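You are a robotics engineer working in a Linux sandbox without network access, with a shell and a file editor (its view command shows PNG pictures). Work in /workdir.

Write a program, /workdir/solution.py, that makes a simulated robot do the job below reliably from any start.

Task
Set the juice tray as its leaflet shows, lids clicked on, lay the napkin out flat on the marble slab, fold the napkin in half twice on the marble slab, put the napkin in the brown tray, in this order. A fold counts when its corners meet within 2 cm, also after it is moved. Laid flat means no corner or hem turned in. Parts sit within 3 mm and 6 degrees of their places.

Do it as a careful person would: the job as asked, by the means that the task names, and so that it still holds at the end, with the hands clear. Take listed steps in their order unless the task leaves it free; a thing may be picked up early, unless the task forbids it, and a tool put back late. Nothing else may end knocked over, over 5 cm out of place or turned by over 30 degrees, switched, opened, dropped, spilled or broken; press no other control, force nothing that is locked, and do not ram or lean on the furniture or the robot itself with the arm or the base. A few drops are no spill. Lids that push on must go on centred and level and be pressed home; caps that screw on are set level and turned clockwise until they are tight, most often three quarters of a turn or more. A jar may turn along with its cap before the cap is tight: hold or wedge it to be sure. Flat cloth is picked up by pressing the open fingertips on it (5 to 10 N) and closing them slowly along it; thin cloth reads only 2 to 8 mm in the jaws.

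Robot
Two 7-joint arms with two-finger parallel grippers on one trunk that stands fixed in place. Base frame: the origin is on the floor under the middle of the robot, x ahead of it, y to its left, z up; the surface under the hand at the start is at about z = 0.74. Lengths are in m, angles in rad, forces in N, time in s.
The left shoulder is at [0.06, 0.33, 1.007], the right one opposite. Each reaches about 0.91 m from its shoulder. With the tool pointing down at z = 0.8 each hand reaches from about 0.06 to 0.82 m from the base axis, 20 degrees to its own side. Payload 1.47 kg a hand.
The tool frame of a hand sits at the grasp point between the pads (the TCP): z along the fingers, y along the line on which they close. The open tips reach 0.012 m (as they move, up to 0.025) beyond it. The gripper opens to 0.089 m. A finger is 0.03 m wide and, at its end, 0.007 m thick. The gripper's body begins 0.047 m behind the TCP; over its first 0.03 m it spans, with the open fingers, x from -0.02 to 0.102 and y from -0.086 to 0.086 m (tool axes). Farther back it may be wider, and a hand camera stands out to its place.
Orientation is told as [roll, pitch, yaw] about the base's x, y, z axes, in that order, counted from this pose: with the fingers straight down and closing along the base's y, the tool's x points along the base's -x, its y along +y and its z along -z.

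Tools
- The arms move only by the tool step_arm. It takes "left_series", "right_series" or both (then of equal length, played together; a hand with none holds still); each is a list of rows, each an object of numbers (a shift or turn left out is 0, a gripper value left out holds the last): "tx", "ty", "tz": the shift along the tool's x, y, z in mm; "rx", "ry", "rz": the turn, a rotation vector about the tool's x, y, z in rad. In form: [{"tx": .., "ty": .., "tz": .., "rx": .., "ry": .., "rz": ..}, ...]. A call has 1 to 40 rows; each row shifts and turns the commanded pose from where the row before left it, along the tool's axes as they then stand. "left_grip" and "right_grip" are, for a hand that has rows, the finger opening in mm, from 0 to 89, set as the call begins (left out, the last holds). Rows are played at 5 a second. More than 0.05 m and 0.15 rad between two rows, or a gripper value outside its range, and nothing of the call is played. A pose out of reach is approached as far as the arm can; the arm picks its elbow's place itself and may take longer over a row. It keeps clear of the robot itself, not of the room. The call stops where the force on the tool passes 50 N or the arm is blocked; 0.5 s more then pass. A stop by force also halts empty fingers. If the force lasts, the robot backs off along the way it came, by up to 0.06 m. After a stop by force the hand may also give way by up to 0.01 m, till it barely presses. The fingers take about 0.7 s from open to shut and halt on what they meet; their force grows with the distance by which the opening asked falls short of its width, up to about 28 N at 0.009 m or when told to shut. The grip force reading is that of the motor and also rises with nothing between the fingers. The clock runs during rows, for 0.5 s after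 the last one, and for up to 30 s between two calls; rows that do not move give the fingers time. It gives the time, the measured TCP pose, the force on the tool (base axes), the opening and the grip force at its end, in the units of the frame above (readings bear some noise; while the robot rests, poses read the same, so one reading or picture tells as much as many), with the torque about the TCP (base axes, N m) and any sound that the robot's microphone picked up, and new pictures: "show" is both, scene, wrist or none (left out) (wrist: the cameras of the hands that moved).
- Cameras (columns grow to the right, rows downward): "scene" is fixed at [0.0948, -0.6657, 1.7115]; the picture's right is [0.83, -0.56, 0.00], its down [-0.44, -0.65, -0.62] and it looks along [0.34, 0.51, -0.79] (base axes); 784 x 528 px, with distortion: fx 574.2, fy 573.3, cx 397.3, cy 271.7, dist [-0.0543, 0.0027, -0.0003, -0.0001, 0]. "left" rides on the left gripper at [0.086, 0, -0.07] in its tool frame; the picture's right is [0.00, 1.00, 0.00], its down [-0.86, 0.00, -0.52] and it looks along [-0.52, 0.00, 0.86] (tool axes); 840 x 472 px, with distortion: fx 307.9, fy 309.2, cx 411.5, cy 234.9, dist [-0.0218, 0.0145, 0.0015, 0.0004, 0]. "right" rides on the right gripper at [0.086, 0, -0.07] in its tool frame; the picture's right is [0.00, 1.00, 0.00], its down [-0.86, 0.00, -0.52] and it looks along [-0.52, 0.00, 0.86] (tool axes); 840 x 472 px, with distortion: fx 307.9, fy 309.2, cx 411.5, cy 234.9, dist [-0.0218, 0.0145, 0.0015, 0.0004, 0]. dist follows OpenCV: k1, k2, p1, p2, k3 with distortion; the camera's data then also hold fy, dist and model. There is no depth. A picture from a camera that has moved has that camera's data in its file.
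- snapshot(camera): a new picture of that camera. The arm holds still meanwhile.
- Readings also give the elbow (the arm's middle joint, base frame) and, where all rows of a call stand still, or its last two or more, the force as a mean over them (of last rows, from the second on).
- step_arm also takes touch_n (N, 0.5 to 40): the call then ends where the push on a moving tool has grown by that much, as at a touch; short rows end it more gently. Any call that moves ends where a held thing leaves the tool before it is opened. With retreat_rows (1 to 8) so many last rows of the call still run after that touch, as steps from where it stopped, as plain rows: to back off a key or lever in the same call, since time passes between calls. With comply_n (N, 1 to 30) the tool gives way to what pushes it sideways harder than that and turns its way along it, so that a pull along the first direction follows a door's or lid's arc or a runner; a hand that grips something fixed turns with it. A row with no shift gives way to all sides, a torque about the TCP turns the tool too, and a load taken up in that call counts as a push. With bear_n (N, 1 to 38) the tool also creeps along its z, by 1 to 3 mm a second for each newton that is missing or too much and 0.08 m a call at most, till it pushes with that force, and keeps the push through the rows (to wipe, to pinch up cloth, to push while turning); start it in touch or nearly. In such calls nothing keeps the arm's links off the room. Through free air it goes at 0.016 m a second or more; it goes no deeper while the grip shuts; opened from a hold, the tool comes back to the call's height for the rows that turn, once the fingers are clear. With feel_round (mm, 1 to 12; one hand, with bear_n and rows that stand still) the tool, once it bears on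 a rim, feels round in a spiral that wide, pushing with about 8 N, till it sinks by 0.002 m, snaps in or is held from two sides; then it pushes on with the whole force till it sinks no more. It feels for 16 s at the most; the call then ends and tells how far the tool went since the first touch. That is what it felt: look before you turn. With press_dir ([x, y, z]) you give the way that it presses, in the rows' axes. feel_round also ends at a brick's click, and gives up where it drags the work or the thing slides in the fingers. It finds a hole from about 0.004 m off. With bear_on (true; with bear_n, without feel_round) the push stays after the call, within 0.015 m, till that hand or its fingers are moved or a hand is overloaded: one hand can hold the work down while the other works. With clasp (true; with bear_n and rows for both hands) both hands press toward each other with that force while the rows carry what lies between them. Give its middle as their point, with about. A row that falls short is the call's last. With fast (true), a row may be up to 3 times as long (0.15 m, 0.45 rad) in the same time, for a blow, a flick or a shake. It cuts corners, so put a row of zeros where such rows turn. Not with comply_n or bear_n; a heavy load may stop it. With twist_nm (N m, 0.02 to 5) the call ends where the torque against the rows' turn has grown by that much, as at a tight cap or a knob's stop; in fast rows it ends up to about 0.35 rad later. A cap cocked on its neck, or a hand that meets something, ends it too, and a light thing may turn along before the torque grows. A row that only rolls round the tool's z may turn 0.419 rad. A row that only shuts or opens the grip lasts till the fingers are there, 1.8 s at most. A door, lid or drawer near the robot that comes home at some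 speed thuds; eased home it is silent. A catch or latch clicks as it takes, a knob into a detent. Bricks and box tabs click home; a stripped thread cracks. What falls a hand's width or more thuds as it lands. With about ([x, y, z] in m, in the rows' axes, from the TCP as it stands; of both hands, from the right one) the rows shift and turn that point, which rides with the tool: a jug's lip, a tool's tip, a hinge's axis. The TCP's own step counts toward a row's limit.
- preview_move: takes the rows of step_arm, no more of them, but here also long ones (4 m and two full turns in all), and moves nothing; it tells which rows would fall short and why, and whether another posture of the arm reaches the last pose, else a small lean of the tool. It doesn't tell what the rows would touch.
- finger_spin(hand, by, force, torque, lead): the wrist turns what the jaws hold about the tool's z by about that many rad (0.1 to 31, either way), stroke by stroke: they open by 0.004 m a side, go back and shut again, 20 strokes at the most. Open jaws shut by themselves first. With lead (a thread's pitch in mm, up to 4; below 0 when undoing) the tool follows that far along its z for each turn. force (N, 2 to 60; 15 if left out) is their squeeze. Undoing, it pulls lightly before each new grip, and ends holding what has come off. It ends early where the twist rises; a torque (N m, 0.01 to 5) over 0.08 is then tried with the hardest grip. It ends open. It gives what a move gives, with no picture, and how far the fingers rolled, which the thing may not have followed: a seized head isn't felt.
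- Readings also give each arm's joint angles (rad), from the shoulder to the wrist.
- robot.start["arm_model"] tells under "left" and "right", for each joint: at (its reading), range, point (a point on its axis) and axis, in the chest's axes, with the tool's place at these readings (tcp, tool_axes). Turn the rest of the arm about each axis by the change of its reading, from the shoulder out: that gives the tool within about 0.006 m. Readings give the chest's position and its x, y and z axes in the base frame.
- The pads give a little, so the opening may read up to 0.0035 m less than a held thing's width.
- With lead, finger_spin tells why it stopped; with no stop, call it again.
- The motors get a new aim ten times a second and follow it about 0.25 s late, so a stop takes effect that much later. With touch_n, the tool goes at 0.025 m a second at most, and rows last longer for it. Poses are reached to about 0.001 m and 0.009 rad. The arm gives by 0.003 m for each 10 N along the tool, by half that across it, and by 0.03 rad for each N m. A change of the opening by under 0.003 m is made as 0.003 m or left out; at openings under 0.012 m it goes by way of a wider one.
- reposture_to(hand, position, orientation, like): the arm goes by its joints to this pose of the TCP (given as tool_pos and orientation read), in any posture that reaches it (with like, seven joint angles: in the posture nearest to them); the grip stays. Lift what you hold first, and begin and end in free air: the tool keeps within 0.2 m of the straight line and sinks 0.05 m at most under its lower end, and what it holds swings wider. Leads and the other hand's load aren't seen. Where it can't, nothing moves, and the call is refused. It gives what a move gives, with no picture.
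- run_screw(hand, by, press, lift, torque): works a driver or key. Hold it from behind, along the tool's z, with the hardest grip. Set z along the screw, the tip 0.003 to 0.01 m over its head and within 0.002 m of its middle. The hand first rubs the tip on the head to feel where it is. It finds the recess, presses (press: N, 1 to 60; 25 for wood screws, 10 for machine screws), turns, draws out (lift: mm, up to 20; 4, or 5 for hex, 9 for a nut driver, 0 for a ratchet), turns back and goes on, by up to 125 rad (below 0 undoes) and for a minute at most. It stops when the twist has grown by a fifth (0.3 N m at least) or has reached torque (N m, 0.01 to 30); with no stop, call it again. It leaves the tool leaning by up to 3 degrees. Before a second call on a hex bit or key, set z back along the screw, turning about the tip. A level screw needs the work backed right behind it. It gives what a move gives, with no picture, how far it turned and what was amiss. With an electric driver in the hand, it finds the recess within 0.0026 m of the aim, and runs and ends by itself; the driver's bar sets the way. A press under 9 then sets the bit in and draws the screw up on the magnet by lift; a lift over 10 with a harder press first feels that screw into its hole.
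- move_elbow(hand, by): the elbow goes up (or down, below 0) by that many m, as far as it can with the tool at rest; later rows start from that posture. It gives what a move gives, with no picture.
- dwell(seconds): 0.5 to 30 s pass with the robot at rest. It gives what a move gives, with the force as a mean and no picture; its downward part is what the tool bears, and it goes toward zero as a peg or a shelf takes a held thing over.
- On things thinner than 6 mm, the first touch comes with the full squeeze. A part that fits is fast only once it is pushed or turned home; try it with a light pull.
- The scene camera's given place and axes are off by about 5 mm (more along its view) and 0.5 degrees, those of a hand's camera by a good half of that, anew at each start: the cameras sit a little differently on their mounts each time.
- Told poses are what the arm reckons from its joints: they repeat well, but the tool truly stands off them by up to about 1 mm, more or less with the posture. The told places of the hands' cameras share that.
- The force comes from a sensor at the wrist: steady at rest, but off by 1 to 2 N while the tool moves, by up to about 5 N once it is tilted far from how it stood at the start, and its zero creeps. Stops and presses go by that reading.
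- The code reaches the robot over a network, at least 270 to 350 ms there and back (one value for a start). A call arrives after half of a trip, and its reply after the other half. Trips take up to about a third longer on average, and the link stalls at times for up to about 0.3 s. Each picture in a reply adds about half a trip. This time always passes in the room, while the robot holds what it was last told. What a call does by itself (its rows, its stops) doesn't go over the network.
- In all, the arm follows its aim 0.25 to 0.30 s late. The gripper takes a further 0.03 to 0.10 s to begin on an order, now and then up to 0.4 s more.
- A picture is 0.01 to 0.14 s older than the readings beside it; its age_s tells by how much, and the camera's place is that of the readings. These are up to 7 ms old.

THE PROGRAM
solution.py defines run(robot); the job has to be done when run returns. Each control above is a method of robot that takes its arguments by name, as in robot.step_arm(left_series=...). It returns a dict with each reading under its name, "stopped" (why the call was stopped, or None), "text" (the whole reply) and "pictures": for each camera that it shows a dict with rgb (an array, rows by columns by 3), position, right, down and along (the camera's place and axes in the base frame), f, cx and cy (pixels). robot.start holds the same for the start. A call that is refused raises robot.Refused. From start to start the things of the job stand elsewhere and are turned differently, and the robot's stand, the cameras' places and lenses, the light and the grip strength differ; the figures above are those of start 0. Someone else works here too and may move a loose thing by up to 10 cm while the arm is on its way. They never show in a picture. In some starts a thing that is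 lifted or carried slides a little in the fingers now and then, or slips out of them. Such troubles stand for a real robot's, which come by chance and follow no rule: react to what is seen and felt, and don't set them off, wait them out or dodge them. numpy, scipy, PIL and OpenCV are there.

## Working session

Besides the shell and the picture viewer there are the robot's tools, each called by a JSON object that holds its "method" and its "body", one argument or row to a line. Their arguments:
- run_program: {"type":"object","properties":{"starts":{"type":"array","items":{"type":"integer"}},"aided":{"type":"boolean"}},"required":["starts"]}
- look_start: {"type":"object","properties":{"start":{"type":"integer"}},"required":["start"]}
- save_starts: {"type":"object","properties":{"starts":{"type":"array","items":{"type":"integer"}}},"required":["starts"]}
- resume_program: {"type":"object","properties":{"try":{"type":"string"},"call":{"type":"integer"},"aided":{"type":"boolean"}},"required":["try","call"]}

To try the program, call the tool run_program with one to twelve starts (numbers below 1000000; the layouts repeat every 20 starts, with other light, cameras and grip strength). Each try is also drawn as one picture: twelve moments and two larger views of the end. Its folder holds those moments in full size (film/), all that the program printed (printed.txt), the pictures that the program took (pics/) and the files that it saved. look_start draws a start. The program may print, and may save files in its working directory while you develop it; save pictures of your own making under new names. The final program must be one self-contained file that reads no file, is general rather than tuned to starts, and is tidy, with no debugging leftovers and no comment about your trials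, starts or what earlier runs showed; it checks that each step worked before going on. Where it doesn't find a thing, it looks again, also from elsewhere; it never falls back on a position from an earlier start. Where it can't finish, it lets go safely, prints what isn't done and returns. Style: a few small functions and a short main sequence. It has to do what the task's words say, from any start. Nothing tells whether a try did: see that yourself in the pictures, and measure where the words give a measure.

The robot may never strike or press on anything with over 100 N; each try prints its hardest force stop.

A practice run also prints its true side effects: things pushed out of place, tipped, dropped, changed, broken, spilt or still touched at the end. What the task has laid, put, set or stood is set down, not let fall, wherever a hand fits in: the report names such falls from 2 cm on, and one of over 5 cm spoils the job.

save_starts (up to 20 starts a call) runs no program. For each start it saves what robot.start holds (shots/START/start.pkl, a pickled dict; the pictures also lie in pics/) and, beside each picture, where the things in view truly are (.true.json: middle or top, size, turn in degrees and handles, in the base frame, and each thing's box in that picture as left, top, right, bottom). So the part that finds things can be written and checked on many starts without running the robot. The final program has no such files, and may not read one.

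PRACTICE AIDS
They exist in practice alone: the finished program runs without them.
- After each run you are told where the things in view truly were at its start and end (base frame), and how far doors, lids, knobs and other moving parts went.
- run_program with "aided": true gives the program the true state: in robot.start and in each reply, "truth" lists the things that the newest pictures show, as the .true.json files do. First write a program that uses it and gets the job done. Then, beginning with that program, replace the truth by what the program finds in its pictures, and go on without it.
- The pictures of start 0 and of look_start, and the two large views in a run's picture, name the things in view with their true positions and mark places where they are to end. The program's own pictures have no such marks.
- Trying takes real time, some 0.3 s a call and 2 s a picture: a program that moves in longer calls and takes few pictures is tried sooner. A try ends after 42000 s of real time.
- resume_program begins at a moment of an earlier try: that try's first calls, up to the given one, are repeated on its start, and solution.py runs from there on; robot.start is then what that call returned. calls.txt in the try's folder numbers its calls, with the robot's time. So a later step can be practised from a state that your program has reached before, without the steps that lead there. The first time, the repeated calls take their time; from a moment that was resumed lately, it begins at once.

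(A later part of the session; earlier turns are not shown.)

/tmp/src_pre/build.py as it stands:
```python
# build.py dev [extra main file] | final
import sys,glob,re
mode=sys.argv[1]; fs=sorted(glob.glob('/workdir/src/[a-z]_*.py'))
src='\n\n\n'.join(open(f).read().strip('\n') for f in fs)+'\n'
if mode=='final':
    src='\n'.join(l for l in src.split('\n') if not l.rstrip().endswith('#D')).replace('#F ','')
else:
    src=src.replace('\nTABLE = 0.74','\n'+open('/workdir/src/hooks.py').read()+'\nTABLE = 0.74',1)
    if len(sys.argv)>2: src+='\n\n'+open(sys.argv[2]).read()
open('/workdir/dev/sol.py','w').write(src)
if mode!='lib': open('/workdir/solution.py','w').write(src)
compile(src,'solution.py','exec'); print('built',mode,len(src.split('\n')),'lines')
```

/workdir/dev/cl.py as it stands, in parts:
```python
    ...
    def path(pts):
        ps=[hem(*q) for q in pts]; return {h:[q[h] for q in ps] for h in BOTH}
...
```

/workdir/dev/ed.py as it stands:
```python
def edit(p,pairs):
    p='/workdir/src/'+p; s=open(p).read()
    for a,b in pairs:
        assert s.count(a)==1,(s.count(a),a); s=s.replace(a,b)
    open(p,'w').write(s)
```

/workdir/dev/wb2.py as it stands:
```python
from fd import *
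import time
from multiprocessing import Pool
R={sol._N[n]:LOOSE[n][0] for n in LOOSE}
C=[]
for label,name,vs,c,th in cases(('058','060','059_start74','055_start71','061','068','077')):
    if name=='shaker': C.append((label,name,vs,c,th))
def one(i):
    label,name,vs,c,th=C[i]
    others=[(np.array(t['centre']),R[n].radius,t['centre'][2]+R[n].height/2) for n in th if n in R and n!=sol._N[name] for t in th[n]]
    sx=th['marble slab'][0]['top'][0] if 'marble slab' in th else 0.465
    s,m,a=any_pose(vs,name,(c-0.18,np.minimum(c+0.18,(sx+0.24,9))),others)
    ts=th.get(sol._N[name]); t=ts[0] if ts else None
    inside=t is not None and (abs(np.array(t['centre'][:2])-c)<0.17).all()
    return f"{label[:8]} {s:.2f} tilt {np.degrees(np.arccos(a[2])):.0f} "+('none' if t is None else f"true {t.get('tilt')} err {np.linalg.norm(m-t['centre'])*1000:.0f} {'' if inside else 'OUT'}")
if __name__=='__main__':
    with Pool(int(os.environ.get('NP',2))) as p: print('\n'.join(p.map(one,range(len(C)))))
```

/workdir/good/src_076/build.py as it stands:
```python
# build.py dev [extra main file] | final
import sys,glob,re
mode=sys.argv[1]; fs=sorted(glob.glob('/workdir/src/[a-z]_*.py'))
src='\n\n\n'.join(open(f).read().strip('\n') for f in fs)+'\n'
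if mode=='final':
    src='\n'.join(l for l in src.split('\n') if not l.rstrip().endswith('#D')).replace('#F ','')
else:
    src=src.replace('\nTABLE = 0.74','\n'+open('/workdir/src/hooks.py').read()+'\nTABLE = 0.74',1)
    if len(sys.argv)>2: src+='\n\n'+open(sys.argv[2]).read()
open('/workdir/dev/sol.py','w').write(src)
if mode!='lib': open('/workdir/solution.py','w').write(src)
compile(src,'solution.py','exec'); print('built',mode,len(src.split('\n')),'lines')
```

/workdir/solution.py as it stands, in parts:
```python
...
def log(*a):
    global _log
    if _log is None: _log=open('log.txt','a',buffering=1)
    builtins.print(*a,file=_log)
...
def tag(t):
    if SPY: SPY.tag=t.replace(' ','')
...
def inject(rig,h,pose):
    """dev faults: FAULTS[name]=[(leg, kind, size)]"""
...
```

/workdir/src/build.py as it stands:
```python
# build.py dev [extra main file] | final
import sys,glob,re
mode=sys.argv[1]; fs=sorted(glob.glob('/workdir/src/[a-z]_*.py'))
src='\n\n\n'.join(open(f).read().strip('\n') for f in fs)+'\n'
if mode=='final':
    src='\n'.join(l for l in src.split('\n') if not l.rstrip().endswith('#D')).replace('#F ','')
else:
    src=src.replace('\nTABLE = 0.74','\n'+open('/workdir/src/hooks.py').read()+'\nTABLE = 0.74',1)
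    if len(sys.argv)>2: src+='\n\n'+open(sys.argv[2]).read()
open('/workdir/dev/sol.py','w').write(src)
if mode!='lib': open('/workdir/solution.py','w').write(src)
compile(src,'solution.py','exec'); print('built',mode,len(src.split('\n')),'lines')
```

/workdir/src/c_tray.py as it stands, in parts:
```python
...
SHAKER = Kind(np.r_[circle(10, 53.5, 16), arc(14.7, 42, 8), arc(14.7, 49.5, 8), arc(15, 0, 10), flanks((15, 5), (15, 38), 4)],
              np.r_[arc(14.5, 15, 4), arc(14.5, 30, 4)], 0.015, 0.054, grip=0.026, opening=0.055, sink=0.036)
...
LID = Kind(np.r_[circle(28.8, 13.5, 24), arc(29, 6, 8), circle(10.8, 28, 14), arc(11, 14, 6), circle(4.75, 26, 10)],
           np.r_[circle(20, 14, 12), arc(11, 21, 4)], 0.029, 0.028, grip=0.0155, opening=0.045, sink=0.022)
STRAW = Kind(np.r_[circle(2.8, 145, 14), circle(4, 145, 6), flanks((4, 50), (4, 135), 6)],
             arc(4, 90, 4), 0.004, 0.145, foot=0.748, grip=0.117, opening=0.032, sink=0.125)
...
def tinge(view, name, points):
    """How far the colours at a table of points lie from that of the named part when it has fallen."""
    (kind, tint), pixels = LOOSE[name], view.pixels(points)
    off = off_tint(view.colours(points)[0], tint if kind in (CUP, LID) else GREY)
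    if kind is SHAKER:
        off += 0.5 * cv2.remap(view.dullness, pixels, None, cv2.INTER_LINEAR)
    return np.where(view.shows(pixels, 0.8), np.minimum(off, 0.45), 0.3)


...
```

```bash
paste /tmp/wb_before.txt /tmp/wb_after.txt | expand -t 50
```

```text
058_1 sh 0.47 tilt 144 true 90 err 801            058_1 sh 0.29 tilt 171 true 90 err 775 
058_2 sh 0.53 tilt 84 true 85 err 4               058_2 sh 0.63 tilt 84 true 85 err 4 
058_3 sh 0.80 tilt 84 true 82 err 3               058_3 sh 0.90 tilt 84 true 82 err 2 
058_7 sh 0.93 tilt 0 none                         058_7 sh 1.03 tilt 0 none
059_74 s 0.90 tilt 90 true 90 err 3               059_74 s 1.02 tilt 90 true 90 err 3 
061_84 s 1.05 tilt 90 true 90 err 1               061_84 s 1.17 tilt 89 true 90 err 1 
061_85 s 0.78 tilt 90 true 90 err 1               061_85 s 0.86 tilt 90 true 90 err 1 
061_85 s 0.84 tilt 90 true 90 err 2               061_85 s 0.92 tilt 91 true 90 err 2 
061_89 s 0.80 tilt 87 true 90 err 1               061_89 s 0.95 tilt 87 true 90 err 1 
061_89 s 0.86 tilt 89 true 90 err 1               061_89 s 1.00 tilt 88 true 90 err 1 
068_116  0.87 tilt 89 true 90 err 1               068_116  1.00 tilt 89 true 90 err 1 
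068_116  0.85 tilt 91 true 90 err 1               068_116  0.98 tilt 91 true 90 err 1 
068_116  0.84 tilt 91 true 90 err 2               068_116  0.98 tilt 90 true 90 err 2 
068_116  0.85 tilt 91 true 90 err 2               068_116  0.99 tilt 90 true 90 err 2 
068_116  0.84 tilt 90 true 90 err 2               068_116  0.98 tilt 90 true 90 err 2 
068_116  0.81 tilt 90 true 90 err 1               068_116  0.95 tilt 90 true 90 err 1 
068_116  0.84 tilt 91 true 90 err 2               068_116  0.98 tilt 91 true 90 err 2 
068_116  0.85 tilt 90 true 90 err 2               068_116  0.99 tilt 90 true 90 err 2 
068_117  0.78 tilt 90 true 90 err 2               068_117  0.85 tilt 90 true 90 err 2 
068_119  0.76 tilt 1 true 0 err 2                 068_119  0.75 tilt 1 true 0 err 2 
068_123  0.66 tilt 179 true 0 err 4               068_123  0.64 tilt 179 true 0 err 4 
077_101  0.90 tilt 90 true 90 err 1               077_101  0.99 tilt 89 true 90 err 1 
077_101  0.95 tilt 90 true 90 err 1               077_101  1.02 tilt 90 true 90 err 1 
077_101  0.36 tilt 46 true 0 err 207              077_101  0.37 tilt 46 true 0 err 207 
077_103  0.82 tilt 110 true 111 err 1             077_103  0.95 tilt 110 true 111 err 1 
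077_103  0.29 tilt 133 true 90 err 167            077_103  0.57 tilt 89 true 90 err 1 
077_103  0.24 tilt 76 true 90 err 464 OUT         077_103  0.28 tilt 134 true 90 err 572 OUT
077_103  0.54 tilt 139 true 90 err 671 OUT        077_103  0.56 tilt 168 true 90 err 772 OUT
077_111  0.79 tilt 1 true 0 err 2                 077_111  0.77 tilt 1 true 0 err 2 
077_114  0.76 tilt 179 true 0 err 5               077_114  0.74 tilt 179 true 0 err 6 
077_114  0.38 tilt 140 true 90 err 168            077_114  0.53 tilt 89 true 90 err 2 
077_114  0.33 tilt 143 true 90 err 146            077_114  0.34 tilt 143 true 90 err 146 
077_114  0.35 tilt 175 true 90 err 217 OUT        077_114  0.39 tilt 175 true 90 err 217 OUT
077_125  0.91 tilt 91 true 90 err 0               077_125  1.06 tilt 91 true 90 err 0 
```

```bash
cd /workdir && sed -i 's/off += 0.5 \* cv2.remap(view.dullness/off += 0.8 * cv2.remap(view.dullness/' src/c_tray.py && python src/build.py lib; cd dev; OMP_NUM_THREADS=1 OPENBLAS_NUM_THREADS=1 python wb2.py > /tmp/wb_after2.txt; paste /tmp/wb_after.txt /tmp/wb_after2.txt | expand -t 50 | grep -v 068_116
```

```text
built lib 1542 lines
058_1 sh 0.29 tilt 171 true 90 err 775            058_1 sh 0.32 tilt 171 true 90 err 775 
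058_2 sh 0.63 tilt 84 true 85 err 4               058_2 sh 0.68 tilt 84 true 85 err 4 
058_3 sh 0.90 tilt 84 true 82 err 2               058_3 sh 0.93 tilt 83 true 82 err 2 
058_7 sh 1.03 tilt 0 none                         058_7 sh 1.04 tilt 0 none
059_74 s 1.02 tilt 90 true 90 err 3               059_74 s 1.07 tilt 91 true 90 err 3 
061_84 s 1.17 tilt 89 true 90 err 1               061_84 s 1.18 tilt 89 true 90 err 1 
061_85 s 0.86 tilt 90 true 90 err 1               061_85 s 0.86 tilt 90 true 90 err 1 
061_85 s 0.92 tilt 91 true 90 err 2               061_85 s 0.92 tilt 91 true 90 err 2 
061_89 s 0.95 tilt 87 true 90 err 1               061_89 s 0.99 tilt 88 true 90 err 1 
061_89 s 1.00 tilt 88 true 90 err 1               061_89 s 1.05 tilt 88 true 90 err 1 
068_117  0.85 tilt 90 true 90 err 2               068_117  0.86 tilt 90 true 90 err 2 
068_119  0.75 tilt 1 true 0 err 2                 068_119  0.74 tilt 0 true 0 err 2 
068_123  0.64 tilt 179 true 0 err 4               068_123  0.62 tilt 178 true 0 err 3 
077_101  0.99 tilt 89 true 90 err 1               077_101  1.04 tilt 90 true 90 err 1 
077_101  1.02 tilt 90 true 90 err 1               077_101  1.06 tilt 90 true 90 err 1 
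077_101  0.37 tilt 46 true 0 err 207              077_101  0.37 tilt 46 true 0 err 207 
077_103  0.95 tilt 110 true 111 err 1             077_103  1.02 tilt 110 true 111 err 1 
077_103  0.57 tilt 89 true 90 err 1               077_103  0.60 tilt 89 true 90 err 1 
077_103  0.28 tilt 134 true 90 err 572 OUT        077_103  0.32 tilt 44 true 90 err 569 OUT
077_103  0.56 tilt 168 true 90 err 772 OUT        077_103  0.63 tilt 168 true 90 err 772 OUT
077_111  0.77 tilt 1 true 0 err 2                 077_111  0.75 tilt 1 true 0 err 2 
077_114  0.74 tilt 179 true 0 err 6               077_114  0.72 tilt 179 true 0 err 6 
077_114  0.53 tilt 89 true 90 err 2               077_114  0.53 tilt 89 true 90 err 2 
077_114  0.34 tilt 143 true 90 err 146            077_114  0.36 tilt 143 true 90 err 147 
077_114  0.39 tilt 175 true 90 err 217 OUT        077_114  0.40 tilt 155 true 90 err 217 OUT
077_125  1.06 tilt 91 true 90 err 0               077_125  1.12 tilt 91 true 90 err 0 
```

```bash
cd /workdir && sed -i 's/off += 0.8 \* cv2.remap(view.dullness/off += 0.6 * cv2.remap(view.dullness/' src/c_tray.py && python src/build.py final && cat src/d_napkin.py | grep -v '#D$' | head -330
```

```text
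built final 1392 lines
# ---------------------------------------------------------------- seeing the napkin

SIDE = 0.273
JUT = 0.024                       # how far a folded end is slid out over the table's edge
PINCH = 0.038                     # the opening that raises one even loop of this cloth
EVEN_LOOP = 0.00175               # the jaws read less when they hold only one flank of that loop
NEAR_LEFT = 2.45
#F ROUNDS = 60
HANDS = ("left", "right")
OUTWARD = {"left": 1, "right": -1}


class Sheet:
    """The napkin as one view shows it on the table: its outline and the box round that."""

    def __init__(self, view, centre):
        self.points = lattice(centre - 0.36, centre + 0.36, 0.001, TABLE + 0.002)
        pixels = view.pixels(self.points)
        self.top = cv2.remap(view.rgb, pixels, None, cv2.INTER_LINEAR) + 8.0
        self.blueness = np.log(self.top[..., 2] / self.top[..., 0]) * view.shows(pixels)
        mask = ndimage.binary_opening(self.blueness > 0.36, iterations=2).astype(np.uint8)
        contours = cv2.findContours(mask, cv2.RETR_EXTERNAL, cv2.CHAIN_APPROX_NONE)[0]
        contour = max(contours, key=cv2.contourArea, default=np.zeros((1, 1, 2), np.int32))
        self.outline = lookup(self.points, contour[:, 0])[:, :2]
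        self.share = 1e-6 * cv2.contourArea(contour) / SIDE ** 2
        self.centroid = self.outline.mean(0)
        self.angle = np.radians((45 - cv2.minAreaRect(contour)[2]) % 90 - 45)
        self.axes = np.array([towards(self.angle), towards(self.angle + np.pi / 2)])
        local = self.outline @ self.axes.T
        self.size, self.middle = np.ptp(local, axis=0), (local.min(0) + local.max(0)) / 2 @ self.axes

    def corner(self, ahead, left):
        """The outline's point that lies farthest along one of the box's diagonals."""
        return self.outline[(self.outline @ (vec(ahead, left) @ self.axes)).argmax()]

    def end(self, left):
        """The middle between the two left corners, or the two right ones."""
        return (self.corner(1, left) + self.corner(-1, left)) / 2

    def sides(self):
        """The lengths of the far, right, near and left side."""
        corners = np.array([self.corner(*way) for way in ((1, 1), (1, -1), (-1, -1), (-1, 1))])
        return apart(corners, np.roll(corners, -1, 0))

    def skew(self):
        """How much longer the diagonal through the far left corner is than the other one."""
        return apart(self.corner(1, 1), self.corner(-1, -1)) - apart(self.corner(-1, 1), self.corner(1, -1))

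    def bluntest(self):
        """How far the bluntest corner falls short of the box's corner, and its heading."""
        ways = [vec(ahead, left) for ahead in (1, -1) for left in (1, -1)]
        return max((unit(way) @ (way * self.size / 2 - self.axes @ (self.corner(*way) - self.middle)), heading(way @ self.axes))
                   for way in ways)

    def is_neat(self):
        """Whether the cloth shows no strong wrinkles and no notch at a corner."""
        inside = ndimage.binary_erosion(self.blueness > 0.36, iterations=7)
        shading = ndimage.gaussian_gradient_magnitude(np.log(self.top[..., 2]), 1.5)
        return np.percentile(shading[inside], 95) < 0.037 and self.bluntest()[0] < 0.0145

    def tips(self):
        """The outline's sharp points, each with the heading into the cloth and how far it is from square."""
        def spokes(reach):
            before, after = (unit(np.roll(self.outline, k, 0) - self.outline) for k in (reach, -reach))
            return (heading(before.T) - heading(after.T)) % (2 * np.pi), heading((before + after).T)

        (angle, inward), (wide, _) = spokes(26), spokes(52)
        sharp = (angle == ndimage.minimum_filter1d(angle, 41, mode="wrap")) & (angle < 2.8)
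        return list(zip(self.outline[sharp], inward[sharp], (abs(angle - 1.6) + abs(wide - 1.6))[sharp]))

    def best_corner(self, side, liking):
        """The tip most like a corner whose neighbour shows too, with some liking for one side of the napkin."""
        def cost(tip):
            point, inward, flaw = tip
            neighbour = point + SIDE * towards(inward - np.pi / 4)
            hem = min(0.5 * other[2] + 6 * apart(other[0], neighbour) for other in tips)
            return flaw + min(hem, 0.8) + liking * abs(wrapped(heading(point - self.centroid) - side))

        tips = self.tips()
        return min(tips, key=cost)


def make_way(rig, hand, place):
    """Takes a hand aside, so that the other one can get to a place."""
    side = OUTWARD[hand]
    if side * (rig.aim[hand][0][1] - place[1]) < 0.35:
        rig.rise(hand, 0.96)
        rig.go(hand, (vec(0.38, place[1] + 0.45 * side, 1.0), frame(-side * 1.9)))


def look_down(rig, hand, centre):
    side = OUTWARD[hand]
    make_way(rig, HANDS[side > 0], centre)
    rig.rise(hand, 0.88 if side > 0 else 0.98)
    rig.go(hand, reaching(hand, at(centre - (0, 0.085 * side), TABLE + 0.25), -side * np.pi / 2, (0, 0.45 * side)), grip=OPEN)
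    return Sheet(rig.look(hand), centre)


def table_edge(rig, slab):
    """The y at which the wood ends, to the left of the slab."""
    sheet = look_down(rig, "left", slab + (0, 0.2))
    profile, y = np.median(sheet.blueness[220:500], 0), sheet.points[0, :, 1]
    return y[(ndimage.gaussian_filter1d(profile, 2, order=1) * (abs(y - slab[1] - 0.28) < 0.1)).argmax()]


# ---------------------------------------------------------------- handling cloth

def paths(way):
    """Each hand's list of poses, from a list of both hands' poses."""
    return {hand: [poses[hand] for poses in way] for hand in way[0]}


def sideways(x, y, height, lean):
    """A pose of the left hand with its fingers leaning along y."""
    return tipped(vec(x, y, TABLE + height), frame(np.pi, (0, lean)))


def press(rig, spots, opening, force):
    """Sets the fingertips down on the cloth till they bear, and gives that reading; spots holds places and yaws."""
    low = {}
    for hand, (spot, yaw) in spots.items():
        rig.go(hand, reaching(hand, at(spot, TABLE + 0.07), yaw), grip=opening)
        position, axes = reaching(hand, at(spot, TABLE + 0.007), yaw)
        tips_back = 0.013 * (max(opening - 0.02, 0) / 0.069) ** 2.2
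        low[hand] = [(position + (abs(axes[2, :2]) @ (0.015, opening / 2 + 0.007) - tips_back) * UP, axes)]
    rig.move(low, step=0.03)
    idle = vec(*(rig.force(hand)[2] for hand in spots))
    reading = force + float(np.clip(idle.mean(), 0, 2))
    for _ in range(6):
        rig.shift(spots, hold=4, bear_n=reading)
        if min([rig.force(hand)[2] for hand in spots] - idle) > force / 2:
            break
    return reading


def shut(rig, hands, **options):
    """Shuts the fingers on cloth, anew where they have halted with little force."""
    for _ in range(3):
        rig.shift(hands, grip=0, hold=1)
        hands = [hand for hand in hands if rig.state[hand + "_grasp_force"] < 15 or rig.width(hand) > 0.008]
        if not hands:
            break
        rig.shift(hands, grip=max(map(rig.width, hands)) + 0.004, hold=2, **options)


def keep_cloth(rig, hands, least=0.0005):
    for hand in hands:
        keep_hold(rig, hand, least)


def pinch(rig, spots, opening):
    rig.shift(spots, grip=0.0045, hold=2, bear_n=press(rig, spots, opening, 8))
    shut(rig, list(spots), bear_n=3)
    rig.shift(spots, 0.02 * UP, step=0.01)
    keep_cloth(rig, spots)


def slide(rig, spots, opening, shifts, turn=0.0):
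    """Shifts and turns the cloth under lightly pressing fingertips."""
    force, ways = press(rig, spots, opening, 3), {}
    for (hand, (_, yaw)), shift in zip(spots.items(), shifts):
        tip = rig.aim[hand][0] + TIP * rig.aim[hand][1][:, 2]
        ways[hand] = [reaching(hand, tip + at(shift, 0) * part, yaw + turn * part) for part in (0.25, 0.5, 0.75, 1)]
    rig.move(ways, step=0.012, bear_n=force)
    rig.shift(spots, 0.05 * UP)


def scoop(rig, x, edge):
    """Takes an end that juts out over the table's edge by its faces, lifting it where it droops."""
    rig.go("left", sideways(x, edge + 0.06, 0.1, -0.6))
    rig.move({"left": [sideways(x, edge + 0.05, -0.008, -1.6), sideways(x, edge + 0.001, -0.008, -1.6)]}, grip=0.054)
    rig.move({"left": [sideways(x, edge + 0.002, 0.01, -1.6), sideways(x, edge + 0.003, 0.024, -1.57)]}, step=0.008)
    rig.move({"left": [sideways(x, edge + 0.003, 0.01, -1.55)]}, grip=0.014, hold=1)
    shut(rig, ["left"])
    keep_cloth(rig, ["left"])


def set_down(rig, hand):
    """Lowers whatever a hand still holds, opens it and lifts it clear."""
    if 0.0005 < rig.width(hand) < 0.06 and rig.state[hand + "_grasp_force"] > 10:
        rig.shift([hand], min(TABLE + 0.05 - rig.aim[hand][0][2], 0) * UP, touch_n=4)
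    rig.shift([hand], grip=min(rig.width(hand) + 0.03, OPEN), hold=2)
    rig.rise(hand, 0.86)


# ---------------------------------------------------------------- the napkin's steps

class Napkin:
    """The steps of the napkin's work, each with the check of what it should leave."""

    def __init__(self, rig, slab, tray):
        self.rig, self.slab, self.tray = rig, slab, tray
        rig.reposture("left", at(slab, 1.0), 4.4)
        self.edge = table_edge(rig, slab)
        self.spreads, self.drags, self.pulls, self.folds = 0, 5, 0, 0
        self.combed, self.doubled, self.turn_left = True, False, 0.0
        self.find(slab + (0.2, 0.05))

    def look_at(self, place):
        self.sheet = look_down(self.rig, "right" if place[1] < self.slab[1] - 0.2 else "left", place)

    def find(self, centre):
        """Looks at the napkin where it should be, else wherever it may have got to."""
        for place in (centre, self.slab, self.slab + (0.2, 0), self.slab + (0, 0.2), self.tray):
            self.look_at(place)
            if self.sheet.share > 0.05:
                if apart(self.sheet.middle, place) > 0.06:
                    self.look_at(self.sheet.middle)
                return
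        raise Trouble("the napkin was not found")

    def take_corner(self, hand, tip):
        """Pinches a corner across the hem that leads to the other hand."""
        point, inward, _ = tip
        along, across = inward - OUTWARD[hand] * np.pi / 4, inward + OUTWARD[hand] * np.pi / 4
        pinch(self.rig, {hand: (point + 0.018 * towards(along) + 0.032 * towards(across), along)}, PINCH)

    def twirl(self, spot, goal, turn):
        """Slides the napkin by one spot to a goal, turning it on the way."""
        slide(self.rig, {"left": (spot, bearing("left", spot) + np.pi - turn / 2)}, 0.085, [goal - spot], turn)

    def turn_round(self):
        """Turns the napkin till its best corner points to the near left."""
        spot, goal = self.sheet.centroid, self.slab + (0.05, 0)
        turn = wrapped(NEAR_LEFT - heading(self.sheet.best_corner(2.4 * self.spreads, 0.1)[0] - spot))
        self.twirl(spot, goal, turn)
        self.find(goal)

    def spread(self):
        """Takes the napkin by two neighbouring corners, lets it hang and lays it down toward the robot."""
        def hem(x, height):
            return {hand: reaching(hand, at(self.slab + (x, 0.01 + 0.114 * side), TABLE + height), -side * np.pi / 2)
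                    for hand, side in OUTWARD.items()}

        rig, near = self.rig, np.clip((0.39, 0.33), self.slab + (-0.125, 0.08), self.slab + (-0.09, 0.13))
        self.spreads, self.drags, self.pulls, self.combed = self.spreads + 1, 0, 0, False
        tip = self.sheet.best_corner(NEAR_LEFT, 2)
        self.take_corner("left", tip)
        rig.rise("left", TABLE + min(0.075, 0.3 * apart(tip[0], near)))
        rig.go("left", reaching("left", at(near, TABLE + 0.04), -np.pi / 2), step=0.025)
        keep_cloth(rig, ["left"])
        rig.go("right", reaching("right", at(near + (0.03, -0.29), TABLE + 0.22), 1.57, (0, -0.4)), grip=OPEN)
        sheet = Sheet(rig.look("right"), near)
        tips = [tip for tip in sheet.tips() if apart(tip[0], near) > 0.16 and tip[0][1] < near[1] - 0.08]
        if not tips:
            raise Slipped
        self.take_corner("right", min(tips, key=lambda tip: tip[0][1] + abs(apart(tip[0], near) - 0.24) + 0.06 * tip[2]))
        rig.move(paths([hem(-0.03, 0.1), hem(0.05, 0.2), hem(0.1, 0.26), hem(0.17, 0.26)]), step=0.025, hold=2)
        keep_cloth(rig, HANDS)
        rig.move(paths([hem(0.17, 0.23), hem(0.12, 0.205), hem(0.07, 0.16), hem(-0.02, 0.075), hem(-0.135, 0.03),
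                        hem(-0.13, 0.016), hem(-0.12, 0.008)]), step=0.02)
        rig.shift(HANDS, grip=PINCH, hold=3)
        rig.shift(HANDS, 0.08 * UP)

    def shake_out(self):
        """Lifts the napkin by its top layer, so that its folds fall open, and trails it onto the slab."""
        rig, spot = self.rig, self.sheet.centroid
        make_way(rig, "right", spot)
        rig.go("left", reaching("left", at(spot, 0.9), bearing("left", spot) + np.pi))
        pinch(rig, {"left": (spot, bearing("left", spot) + np.pi)}, PINCH)
        rig.go("left", reaching("left", at(spot, TABLE + 0.3), bearing("left", spot) + np.pi), step=0.025)
        way = [reaching("left", at(self.slab + (x, 0), TABLE + height), np.pi) for x, height in
               ((0.14, 0.3), (0.13, 0.22), (0.06, 0.12), (-0.05, 0.015))]
        rig.go("left", way[0], step=0.025, hold=3)
        rig.move({"left": way[1:]}, step=0.025)
        rig.shift(["left"], grip=PINCH, hold=2)
        self.doubled = False

    def smooth(self):
        """Draws two corners away from the rest, which rolls out the ridges and brings the napkin onto the slab."""
        sheet = self.sheet
        ahead = 1 if sheet.corner(1, 1)[0] + sheet.corner(1, -1)[0] < 2 * self.slab[0] + SIDE + 0.012 else -1
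        corners = {hand: sheet.corner(ahead, side) for hand, side in OUTWARD.items()}
        span = apart(*corners.values())
        span += np.clip(SIDE - 0.003 - span, 0, 0.03)
        shifts = [self.slab + (ahead * (SIDE / 2 + 0.012), side * span / 2) - corners[hand] for hand, side in OUTWARD.items()]
        needed = np.clip(SIDE + 0.005 - min(sheet.sides()[1::2]), 0.025, 0.07)
        extra = vec(ahead * max(needed - ahead * np.mean(shifts, 0)[0], 0), 0)
        spots = {hand: (corners[hand] - (0.025 * ahead, 0.028 * side) @ sheet.axes, -side * np.pi / 2)
                 for hand, side in OUTWARD.items()}
        slide(self.rig, spots, 0.02, [shift + extra for shift in shifts])
        self.drags += 1

    def square_up(self):
        """Pulls the ends of the shorter diagonal apart."""
        sheet, skew = self.sheet, self.sheet.skew()
        ways = {hand: vec(-side * np.sign(skew), side) for hand, side in OUTWARD.items()}
        spots = {hand: (sheet.corner(*way) - 0.026 * way @ sheet.axes, -way[1] * np.pi / 2) for hand, way in ways.items()}
        slide(self.rig, spots, 0.02, [(abs(skew) / 4 + 0.003) * unit(way @ sheet.axes) for way in ways.values()])
        self.pulls += 1

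    def comb(self):
        """Slides a tucked corner out over the table's edge and back, which turns it out."""
        out, turn = vec(self.slab[0] + 0.02, self.edge - 0.085), wrapped(np.pi / 2 - self.sheet.bluntest()[1])
        self.twirl(self.sheet.middle, out, turn)
        self.twirl(out, self.slab, np.pi / 4)
        self.drags, self.combed = 0, True

    def lay_flat(self):
        if self.is_smooth():
            self.square_up()
        elif not self.combed and self.drags > 1 and 0.015 < self.sheet.bluntest()[0] < 0.055:
            self.comb()
        elif self.drags < 5 and self.sheet.share > (0.7, 0.86, 0.9, 0.92, 0.93)[self.drags]:
            self.smooth()
        elif self.doubled or self.sheet.centroid[1] < self.slab[1] - 0.12:
            self.shake_out()
        else:
            if self.spreads:
                self.turn_round()
            self.spread()
        return self.slab

    def is_smooth(self):
        """Whether the napkin, smoothed both ways, shows in full on the slab, with even sides."""
        sheet = self.sheet
        even = np.ptp(sheet.sides()) < 0.004 + 0.001 * (self.drags + self.pulls) and sheet.share > 0.95 - 0.004 * self.drags
        return self.drags > 1 and even and sheet.bluntest()[0] < 0.015 and abs(sheet.outline - self.slab).max() < 0.172

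    def is_flat(self):
        return self.is_smooth() and abs(self.sheet.skew()) < 0.005 * (1 + self.pulls)

    def fold_once(self):
        """Lifts the napkin by its midline and lays the two hanging halves down together."""
        def crease(x, height, lean=0.0):
            return {hand: reaching(hand, at(goal + (x, side * half), TABLE + height), -side * np.pi / 2, (lean, 0))
                    for hand, side in OUTWARD.items()}

        rig, across = self.rig, unit(self.sheet.end(1) - self.sheet.end(-1))
        spots = {hand: (self.sheet.end(side) - 0.028 * side * across, heading(-side * across))
```

```bash
cd /workdir && cat src/d_napkin.py | grep -v '#D$' | tail -n +331; diff solution.py good/sol_076.py; python -m pyflakes solution.py 2>&1 | head; wc -l solution.py
```

```text
                 for hand, side in OUTWARD.items()}
        half, goal = apart(spots["left"][0], spots["right"][0]) / 2, vec(max(0.35, self.slab[0] - 0.145) + 0.025, self.slab[1])
        self.drags, self.folds = 0, self.folds + 1
        pinch(rig, spots, PINCH)
        keep_cloth(rig, HANDS, EVEN_LOOP if self.folds % 4 else 0)
        self.doubled = True
        rig.move(paths([crease(self.sheet.middle[0] - goal[0], 0.14), crease(0.2, 0.145)]), step=0.025, hold=3)
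        keep_cloth(rig, HANDS)
        rig.move(paths([crease(0.19, 0.122), crease(0.15, 0.104, 0.05), crease(0.095, 0.083, 0.15),
                        crease(0.04, 0.045, 0.35), crease(0, 0.014, 0.55)]), step=0.02)
        rig.shift(HANDS, grip=0.02, hold=1)
        rig.move(paths([crease(-0.035, 0.032, 0.55), crease(-0.035, 0.1, 0.3), crease(0, 0.2)]), step=0.02)
        rig.reposture("right", at(self.slab * (0, 1) + (0.36, -0.45), 1.05), 1.5)
        rig.reposture("left", at(self.slab, 1.0), 4.4)
        return goal + (0.04, 0)

    def is_strip(self):
        return self.is_folded(SIDE / 2 + 0.002, SIDE) and (self.sheet.end(1)[1] > self.edge - 0.015 or self.sheet.is_neat())

    def is_folded(self, depth, width):
        """Whether the outline is a full box of that size; an end that juts out may droop."""
        sheet, droops = self.sheet, self.sheet.end(1)[1] > self.edge
        misfit = sheet.size - (depth, width)
        misfit[1] -= max(min(misfit[1], 0), -0.025) * droops
        return abs(misfit).max() < 0.016 and sheet.share * SIDE ** 2 > 0.88 * sheet.size.prod() - 0.002 * droops

    def juts(self, width):
        return abs(self.sheet.end(-1)[1] + width - self.edge - JUT) < 0.01 and abs(self.sheet.angle) < 0.07

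    def slide_strip(self):
        """Slides the strip till its left end juts out over the table's edge."""
        sheet = self.sheet
        spot = sheet.end(-1) + min(SIDE - 0.06, self.edge - 0.03 - sheet.end(-1)[1]) * sheet.axes[1]
        goal = vec(max(0.35, self.slab[0] - 0.155) + SIDE / 4, self.edge + JUT - SIDE + apart(spot, sheet.end(-1)))
        slide(self.rig, {"left": (spot, sheet.angle - np.pi / 2)}, 0.075, [goal - spot], -sheet.angle)
        return vec(goal[0], self.edge - 0.1)

    def fold_again(self):
        """Takes the strip's jutting end by its faces and turns it over like a page."""
        rig, far = self.rig, self.sheet.corner(1, -1)
        start = vec(self.sheet.corner(1, 1)[0] - 0.05, self.edge + 0.003)
        goal = vec(far[0] - 0.05, 2 * self.sheet.end(-1)[1] + SIDE - 0.007 - start[1])
        scoop(rig, start[0], self.edge)
        way = ((0.02, 0.02, -1.2), (0.12, 0.05, -0.8), (0.3, 0.075, -0.3), (0.55, 0.075, 0.15), (0.8, 0.05, 0.55),
               (0.95, 0.027, 0.8), (1, 0.015, 0.9))
        rig.move({"left": [sideways(*(start + part * (goal - start)), height, lean) for part, height, lean in way]},
                 step=0.02, touch_n=12)
        rig.shift(["left"], grip=0.012, hold=2)
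        rig.move({"left": [sideways(*(goal - (0, 0.035)), 0.018, 0.9), sideways(*(goal - (0, 0.05)), 0.1, 0.3)]}, step=0.015)
        self.turn_left = np.pi
        return goal + (-0.023, 0.04)

    def is_packet(self):
        return self.is_folded(SIDE / 2 + 0.004, SIDE / 2 + 0.002)

    def slide_packet(self):
        """Turns the packet's open end to the table's edge; once it is turned, slides that end out over it."""
        sheet, out = self.sheet, -0.04 if self.turn_left else JUT
        goal = vec(max(0.36, self.slab[0] - 0.1), self.edge + out - SIDE / 4)
        turn, self.turn_left = -sheet.angle - self.turn_left, 0.0
        spot = sheet.end(-1) + SIDE / 4 * sheet.axes[1]
        slide(self.rig, {"left": (spot, sheet.angle - np.pi / 2)}, 0.075, [goal - spot], turn)
        return goal

    def put_in_tray(self):
        """Scoops up the packet's jutting end, takes it by its faces and lays the packet into the tray."""
        rig, x, edge, (to_x, to_y) = self.rig, self.sheet.corner(-1, 1)[0] + 0.052, self.edge, self.tray - (0.012, 0)
        scoop(rig, x, edge)
        rig.move({"left": [sideways(x, edge + 0.008, 0.03, -1.3), sideways(x, edge - 0.02, 0.08, -0.8),
                           sideways(x, edge - 0.06, 0.16, -0.3), sideways(to_x, to_y - 0.07, 0.16, -0.3)]}, step=0.025)
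        keep_cloth(rig, ["left"])
        way = ((-0.068, 0.126, -0.3), (-0.04, 0.102, -0.45), (0.005, 0.066, -0.65), (0.045, 0.022, -0.75))
        rig.move({"left": [sideways(to_x, to_y + y, height, lean) for y, height, lean in way]}, step=0.015, touch_n=12)
        rig.shift(["left"], grip=rig.width("left") + 0.014, hold=2)
        rig.move({"left": [sideways(to_x, to_y + 0.075, 0.038, -0.75), sideways(to_x, to_y + 0.09, 0.1, -0.4),
                           sideways(to_x, to_y + 0.09, 0.22, 0)]}, step=0.015)
        return self.tray

    def is_in_tray(self):
        return self.is_packet() and abs(self.sheet.outline - self.tray).max() < 0.105


def do_napkin(rig, slab, tray):
    """Takes the steps in turn; a step that has changed nothing is repeated, a spoilt fold begun anew."""
    napkin, stage = Napkin(rig, slab, tray), 0
    steps = ((napkin.lay_flat, napkin.is_flat), (napkin.fold_once, napkin.is_strip),
             (napkin.slide_strip, lambda: napkin.is_strip() and napkin.juts(SIDE)), (napkin.fold_again, napkin.is_packet),
             (napkin.slide_packet, lambda: napkin.is_packet() and napkin.juts(SIDE / 2)), (napkin.put_in_tray, napkin.is_in_tray))
    for _ in range(ROUNDS):
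        step = steps[stage][0]
        try:
            place = step()
        except Slipped:
            print("The fingers lost the napkin or did not get it.")
            for hand in HANDS:
                set_down(rig, hand)
            place = slab
        napkin.find(place)
        while stage >= 0 and not steps[stage][1]():
            stage -= 1
        stage += 1
        if stage == len(steps):
            return
    raise Trouble("the napkin is not folded and in the tray")
259,264d258
<     @cached_property
<     def dullness(self):
<         """For each pixel, how far it falls short of standing out bright from its surroundings."""
<         grey = np.log(self.rgb.mean(-1, dtype=np.float32) + 5)
<         return np.clip(cv2.GaussianBlur(grey, (0, 0), 25) - grey + 0.15, 0, 0.3)
< 
487c481
<     (kind, tint), pixels = LOOSE[name], view.pixels(points)
---
>     kind, tint = LOOSE[name]
489,491c483
<     if kind is SHAKER:
<         off += 0.6 * cv2.remap(view.dullness, pixels, None, cv2.INTER_LINEAR)
<     return np.where(view.shows(pixels, 0.8), np.minimum(off, 0.45), 0.3)
---
>     return np.where(view.shows(view.pixels(points), 0.8), np.minimum(off, 0.45), 0.3)
594c586
<         if score > 0.5 and name not in self.set and (abs(axis[2]) < 0.98 or kind is LID):
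---
>         if score > 0.5 and name not in self.set and (axis[2] < 0.98 or kind is LID):
645,653d636
<     def safe_level(self, name, start, goal, lowest, hang, reach):
<         """The level at which the hand clears all on its way, with a part that hangs and reaches out so far."""
<         level = lowest + hang
<         for place, radius, top in self.obstacles(name):
<             gap = apart(np.linspace(start, goal, 30), place).min() - radius
<             level = max(level, top + (0.02 + hang if gap < reach + 0.012 else 0.005 if gap < 0.075 else
<                                       -0.035 if gap < 0.14 else -1))
<         return level
< 
735c718
<     top_ahead, down = -axis[:2] @ towards(yaw), min(0.012, kind.radius + 0.002) * axes[:, 2]
---
>     top_ahead, down = -axis[:2] @ towards(yaw), min(0.012, kind.radius - 0.001) * axes[:, 2]
778c761
< def put_on_marble(scene, name, middle, axis, turn, swing):
---
> def put_on_marble(scene, kind, middle, axis, turn, swing):
780,785c763
<     def over_spot(pitch, gap):
<         axes = frame(bearing("right", spot) + turn) @ turned((0, pitch, 0))
<         upright = abs(axes @ axis)[2]
<         return at(spot, TABLE + gap + upright * kind.height / 2 + np.sqrt(1.001 - upright ** 2) * kind.radius) - axes @ middle, axes
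< 
<     rig, kind, spot = scene.rig, LOOSE[name][0], scene.slab - (0, 0.02)
---
>     rig, spot = scene.rig, scene.slab - (0, 0.02)
787,792c765
<     start, (goal, axes) = rig.aim["right"], over_spot(0, 0)
<     reach = np.linalg.norm(middle) + np.hypot(kind.height / 2, kind.radius) + 0.2 * np.linalg.norm(start[1][:2, 2])
<     level = scene.safe_level(name, start[0], goal, 0.795, max(goal[2] - TABLE, TIP), reach)
<     rig.rise("right", level, step=0.025)
<     keep_hold(rig, "right", 0.004)
<     rig.go("right", (at(goal, level), axes), step=0.025)
---
>     rig.rise("right", 1.0, step=0.025)
794,795c767,768
<         keep_hold(rig, "right", 0.004)
<         rig.go("right", over_spot(pitch, 0.04), step=0.025)
---
>         axes = frame(bearing("right", spot) + turn) @ turned((0, pitch, 0))
>         rig.go("right", (at(spot, 1.0), axes), step=0.025)
797c770,772
<     rig.move({"right": [over_spot(swing, 0.012)]}, touch_n=8)
---
>     upright = abs(axes @ axis)[2]
>     low = at(spot, TABLE + 0.012 + upright * kind.height / 2 + np.sqrt(1.001 - upright ** 2) * kind.radius) - axes @ middle
>     rig.move({"right": [(low, axes)]}, touch_n=8)
815c790
<                 base, axis = put_on_marble(scene, name, middle, axis, STANDING_TURN, min(pitch, fallen.swing))
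---
>                 base, axis = put_on_marble(scene, kind, middle, axis, STANDING_TURN, min(pitch, fallen.swing))
819c794
<             base, axis = put_on_marble(scene, name, middle, axis, turn, swing)
---
>             base, axis = put_on_marble(scene, kind, middle, axis, turn, swing)
855,856c830,835
<     lowest = max(goal[2] + kind.sink, 0.81 if kind is STRAW else 0.782)
<     level = scene.safe_level(hold.name, start[0], goal, lowest, seat[0][2] - goal[2], kind.radius)
---
>     hang = seat[0][2] - goal[2]
>     level = max(goal[2] + kind.sink, 0.81 if kind is STRAW else 0.782) + hang
>     for place, radius, top in scene.obstacles(hold.name):
>         gap = apart(np.linspace(start[0], goal, 30), place).min() - radius
>         level = max(level, top + (0.02 + hang if gap < kind.radius + 0.012 else 0.005 if gap < 0.075 else
>                                   -0.035 if gap < 0.14 else -1))
python3.13: No module named pyflakes
1391 solution.py
```

```bash
cd /workdir && python - <<'E'
import sys; sys.path.insert(0,'dev')
from ed import edit
edit('c_tray.py',[('''        if score > 0.5 and name not in self.set and (abs(axis[2]) < 0.98 or kind is LID):
            self.places[name] = middle - axis * kind.height / 2
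            if axis[2] < 0.98:
''','''        fallen = (abs(axis[2]) if kind in (SHAKER, STRAW) else axis[2]) < 0.98      # these look alike either way up
        if score > 0.5 and name not in self.set and (fallen or kind is LID):
            self.places[name] = middle - axis * kind.height / 2
            if fallen:
''')])
E
python src/build.py final && python -c "import ast;ast.parse(open('solution.py').read())" && grep -c "log(\|tag(\|inject(\|truth" solution.py; mkdir -p good/src_078 && cp src/*.py good/src_078/ && cp solution.py good/sol_078.py
```

```text
built final 1393 lines
7
```

```bash
cd /workdir && grep -n "log(\|tag(\|inject(\|truth" solution.py | cut -c1-160
```

```text
253:        smooth = cv2.GaussianBlur(np.log(self.rgb.astype(np.float32) + 25), (0, 0), 0.8)
262:        grey = np.log(self.rgb.mean(-1, dtype=np.float32) + 5)
330:    grey = np.log(top.mean(-1))
397:    pale = np.nan_to_num(np.clip((np.log(top[..., 2] / top[..., 0]) + 0.35) / 0.25, -1, 1))
447:    red, green, blue = np.moveaxis(np.log(colours), -1, 0)
962:        self.blueness = np.log(self.top[..., 2] / self.top[..., 0]) * view.shows(pixels)
1000:        shading = ndimage.gaussian_gradient_magnitude(np.log(self.top[..., 2]), 1.5)
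```

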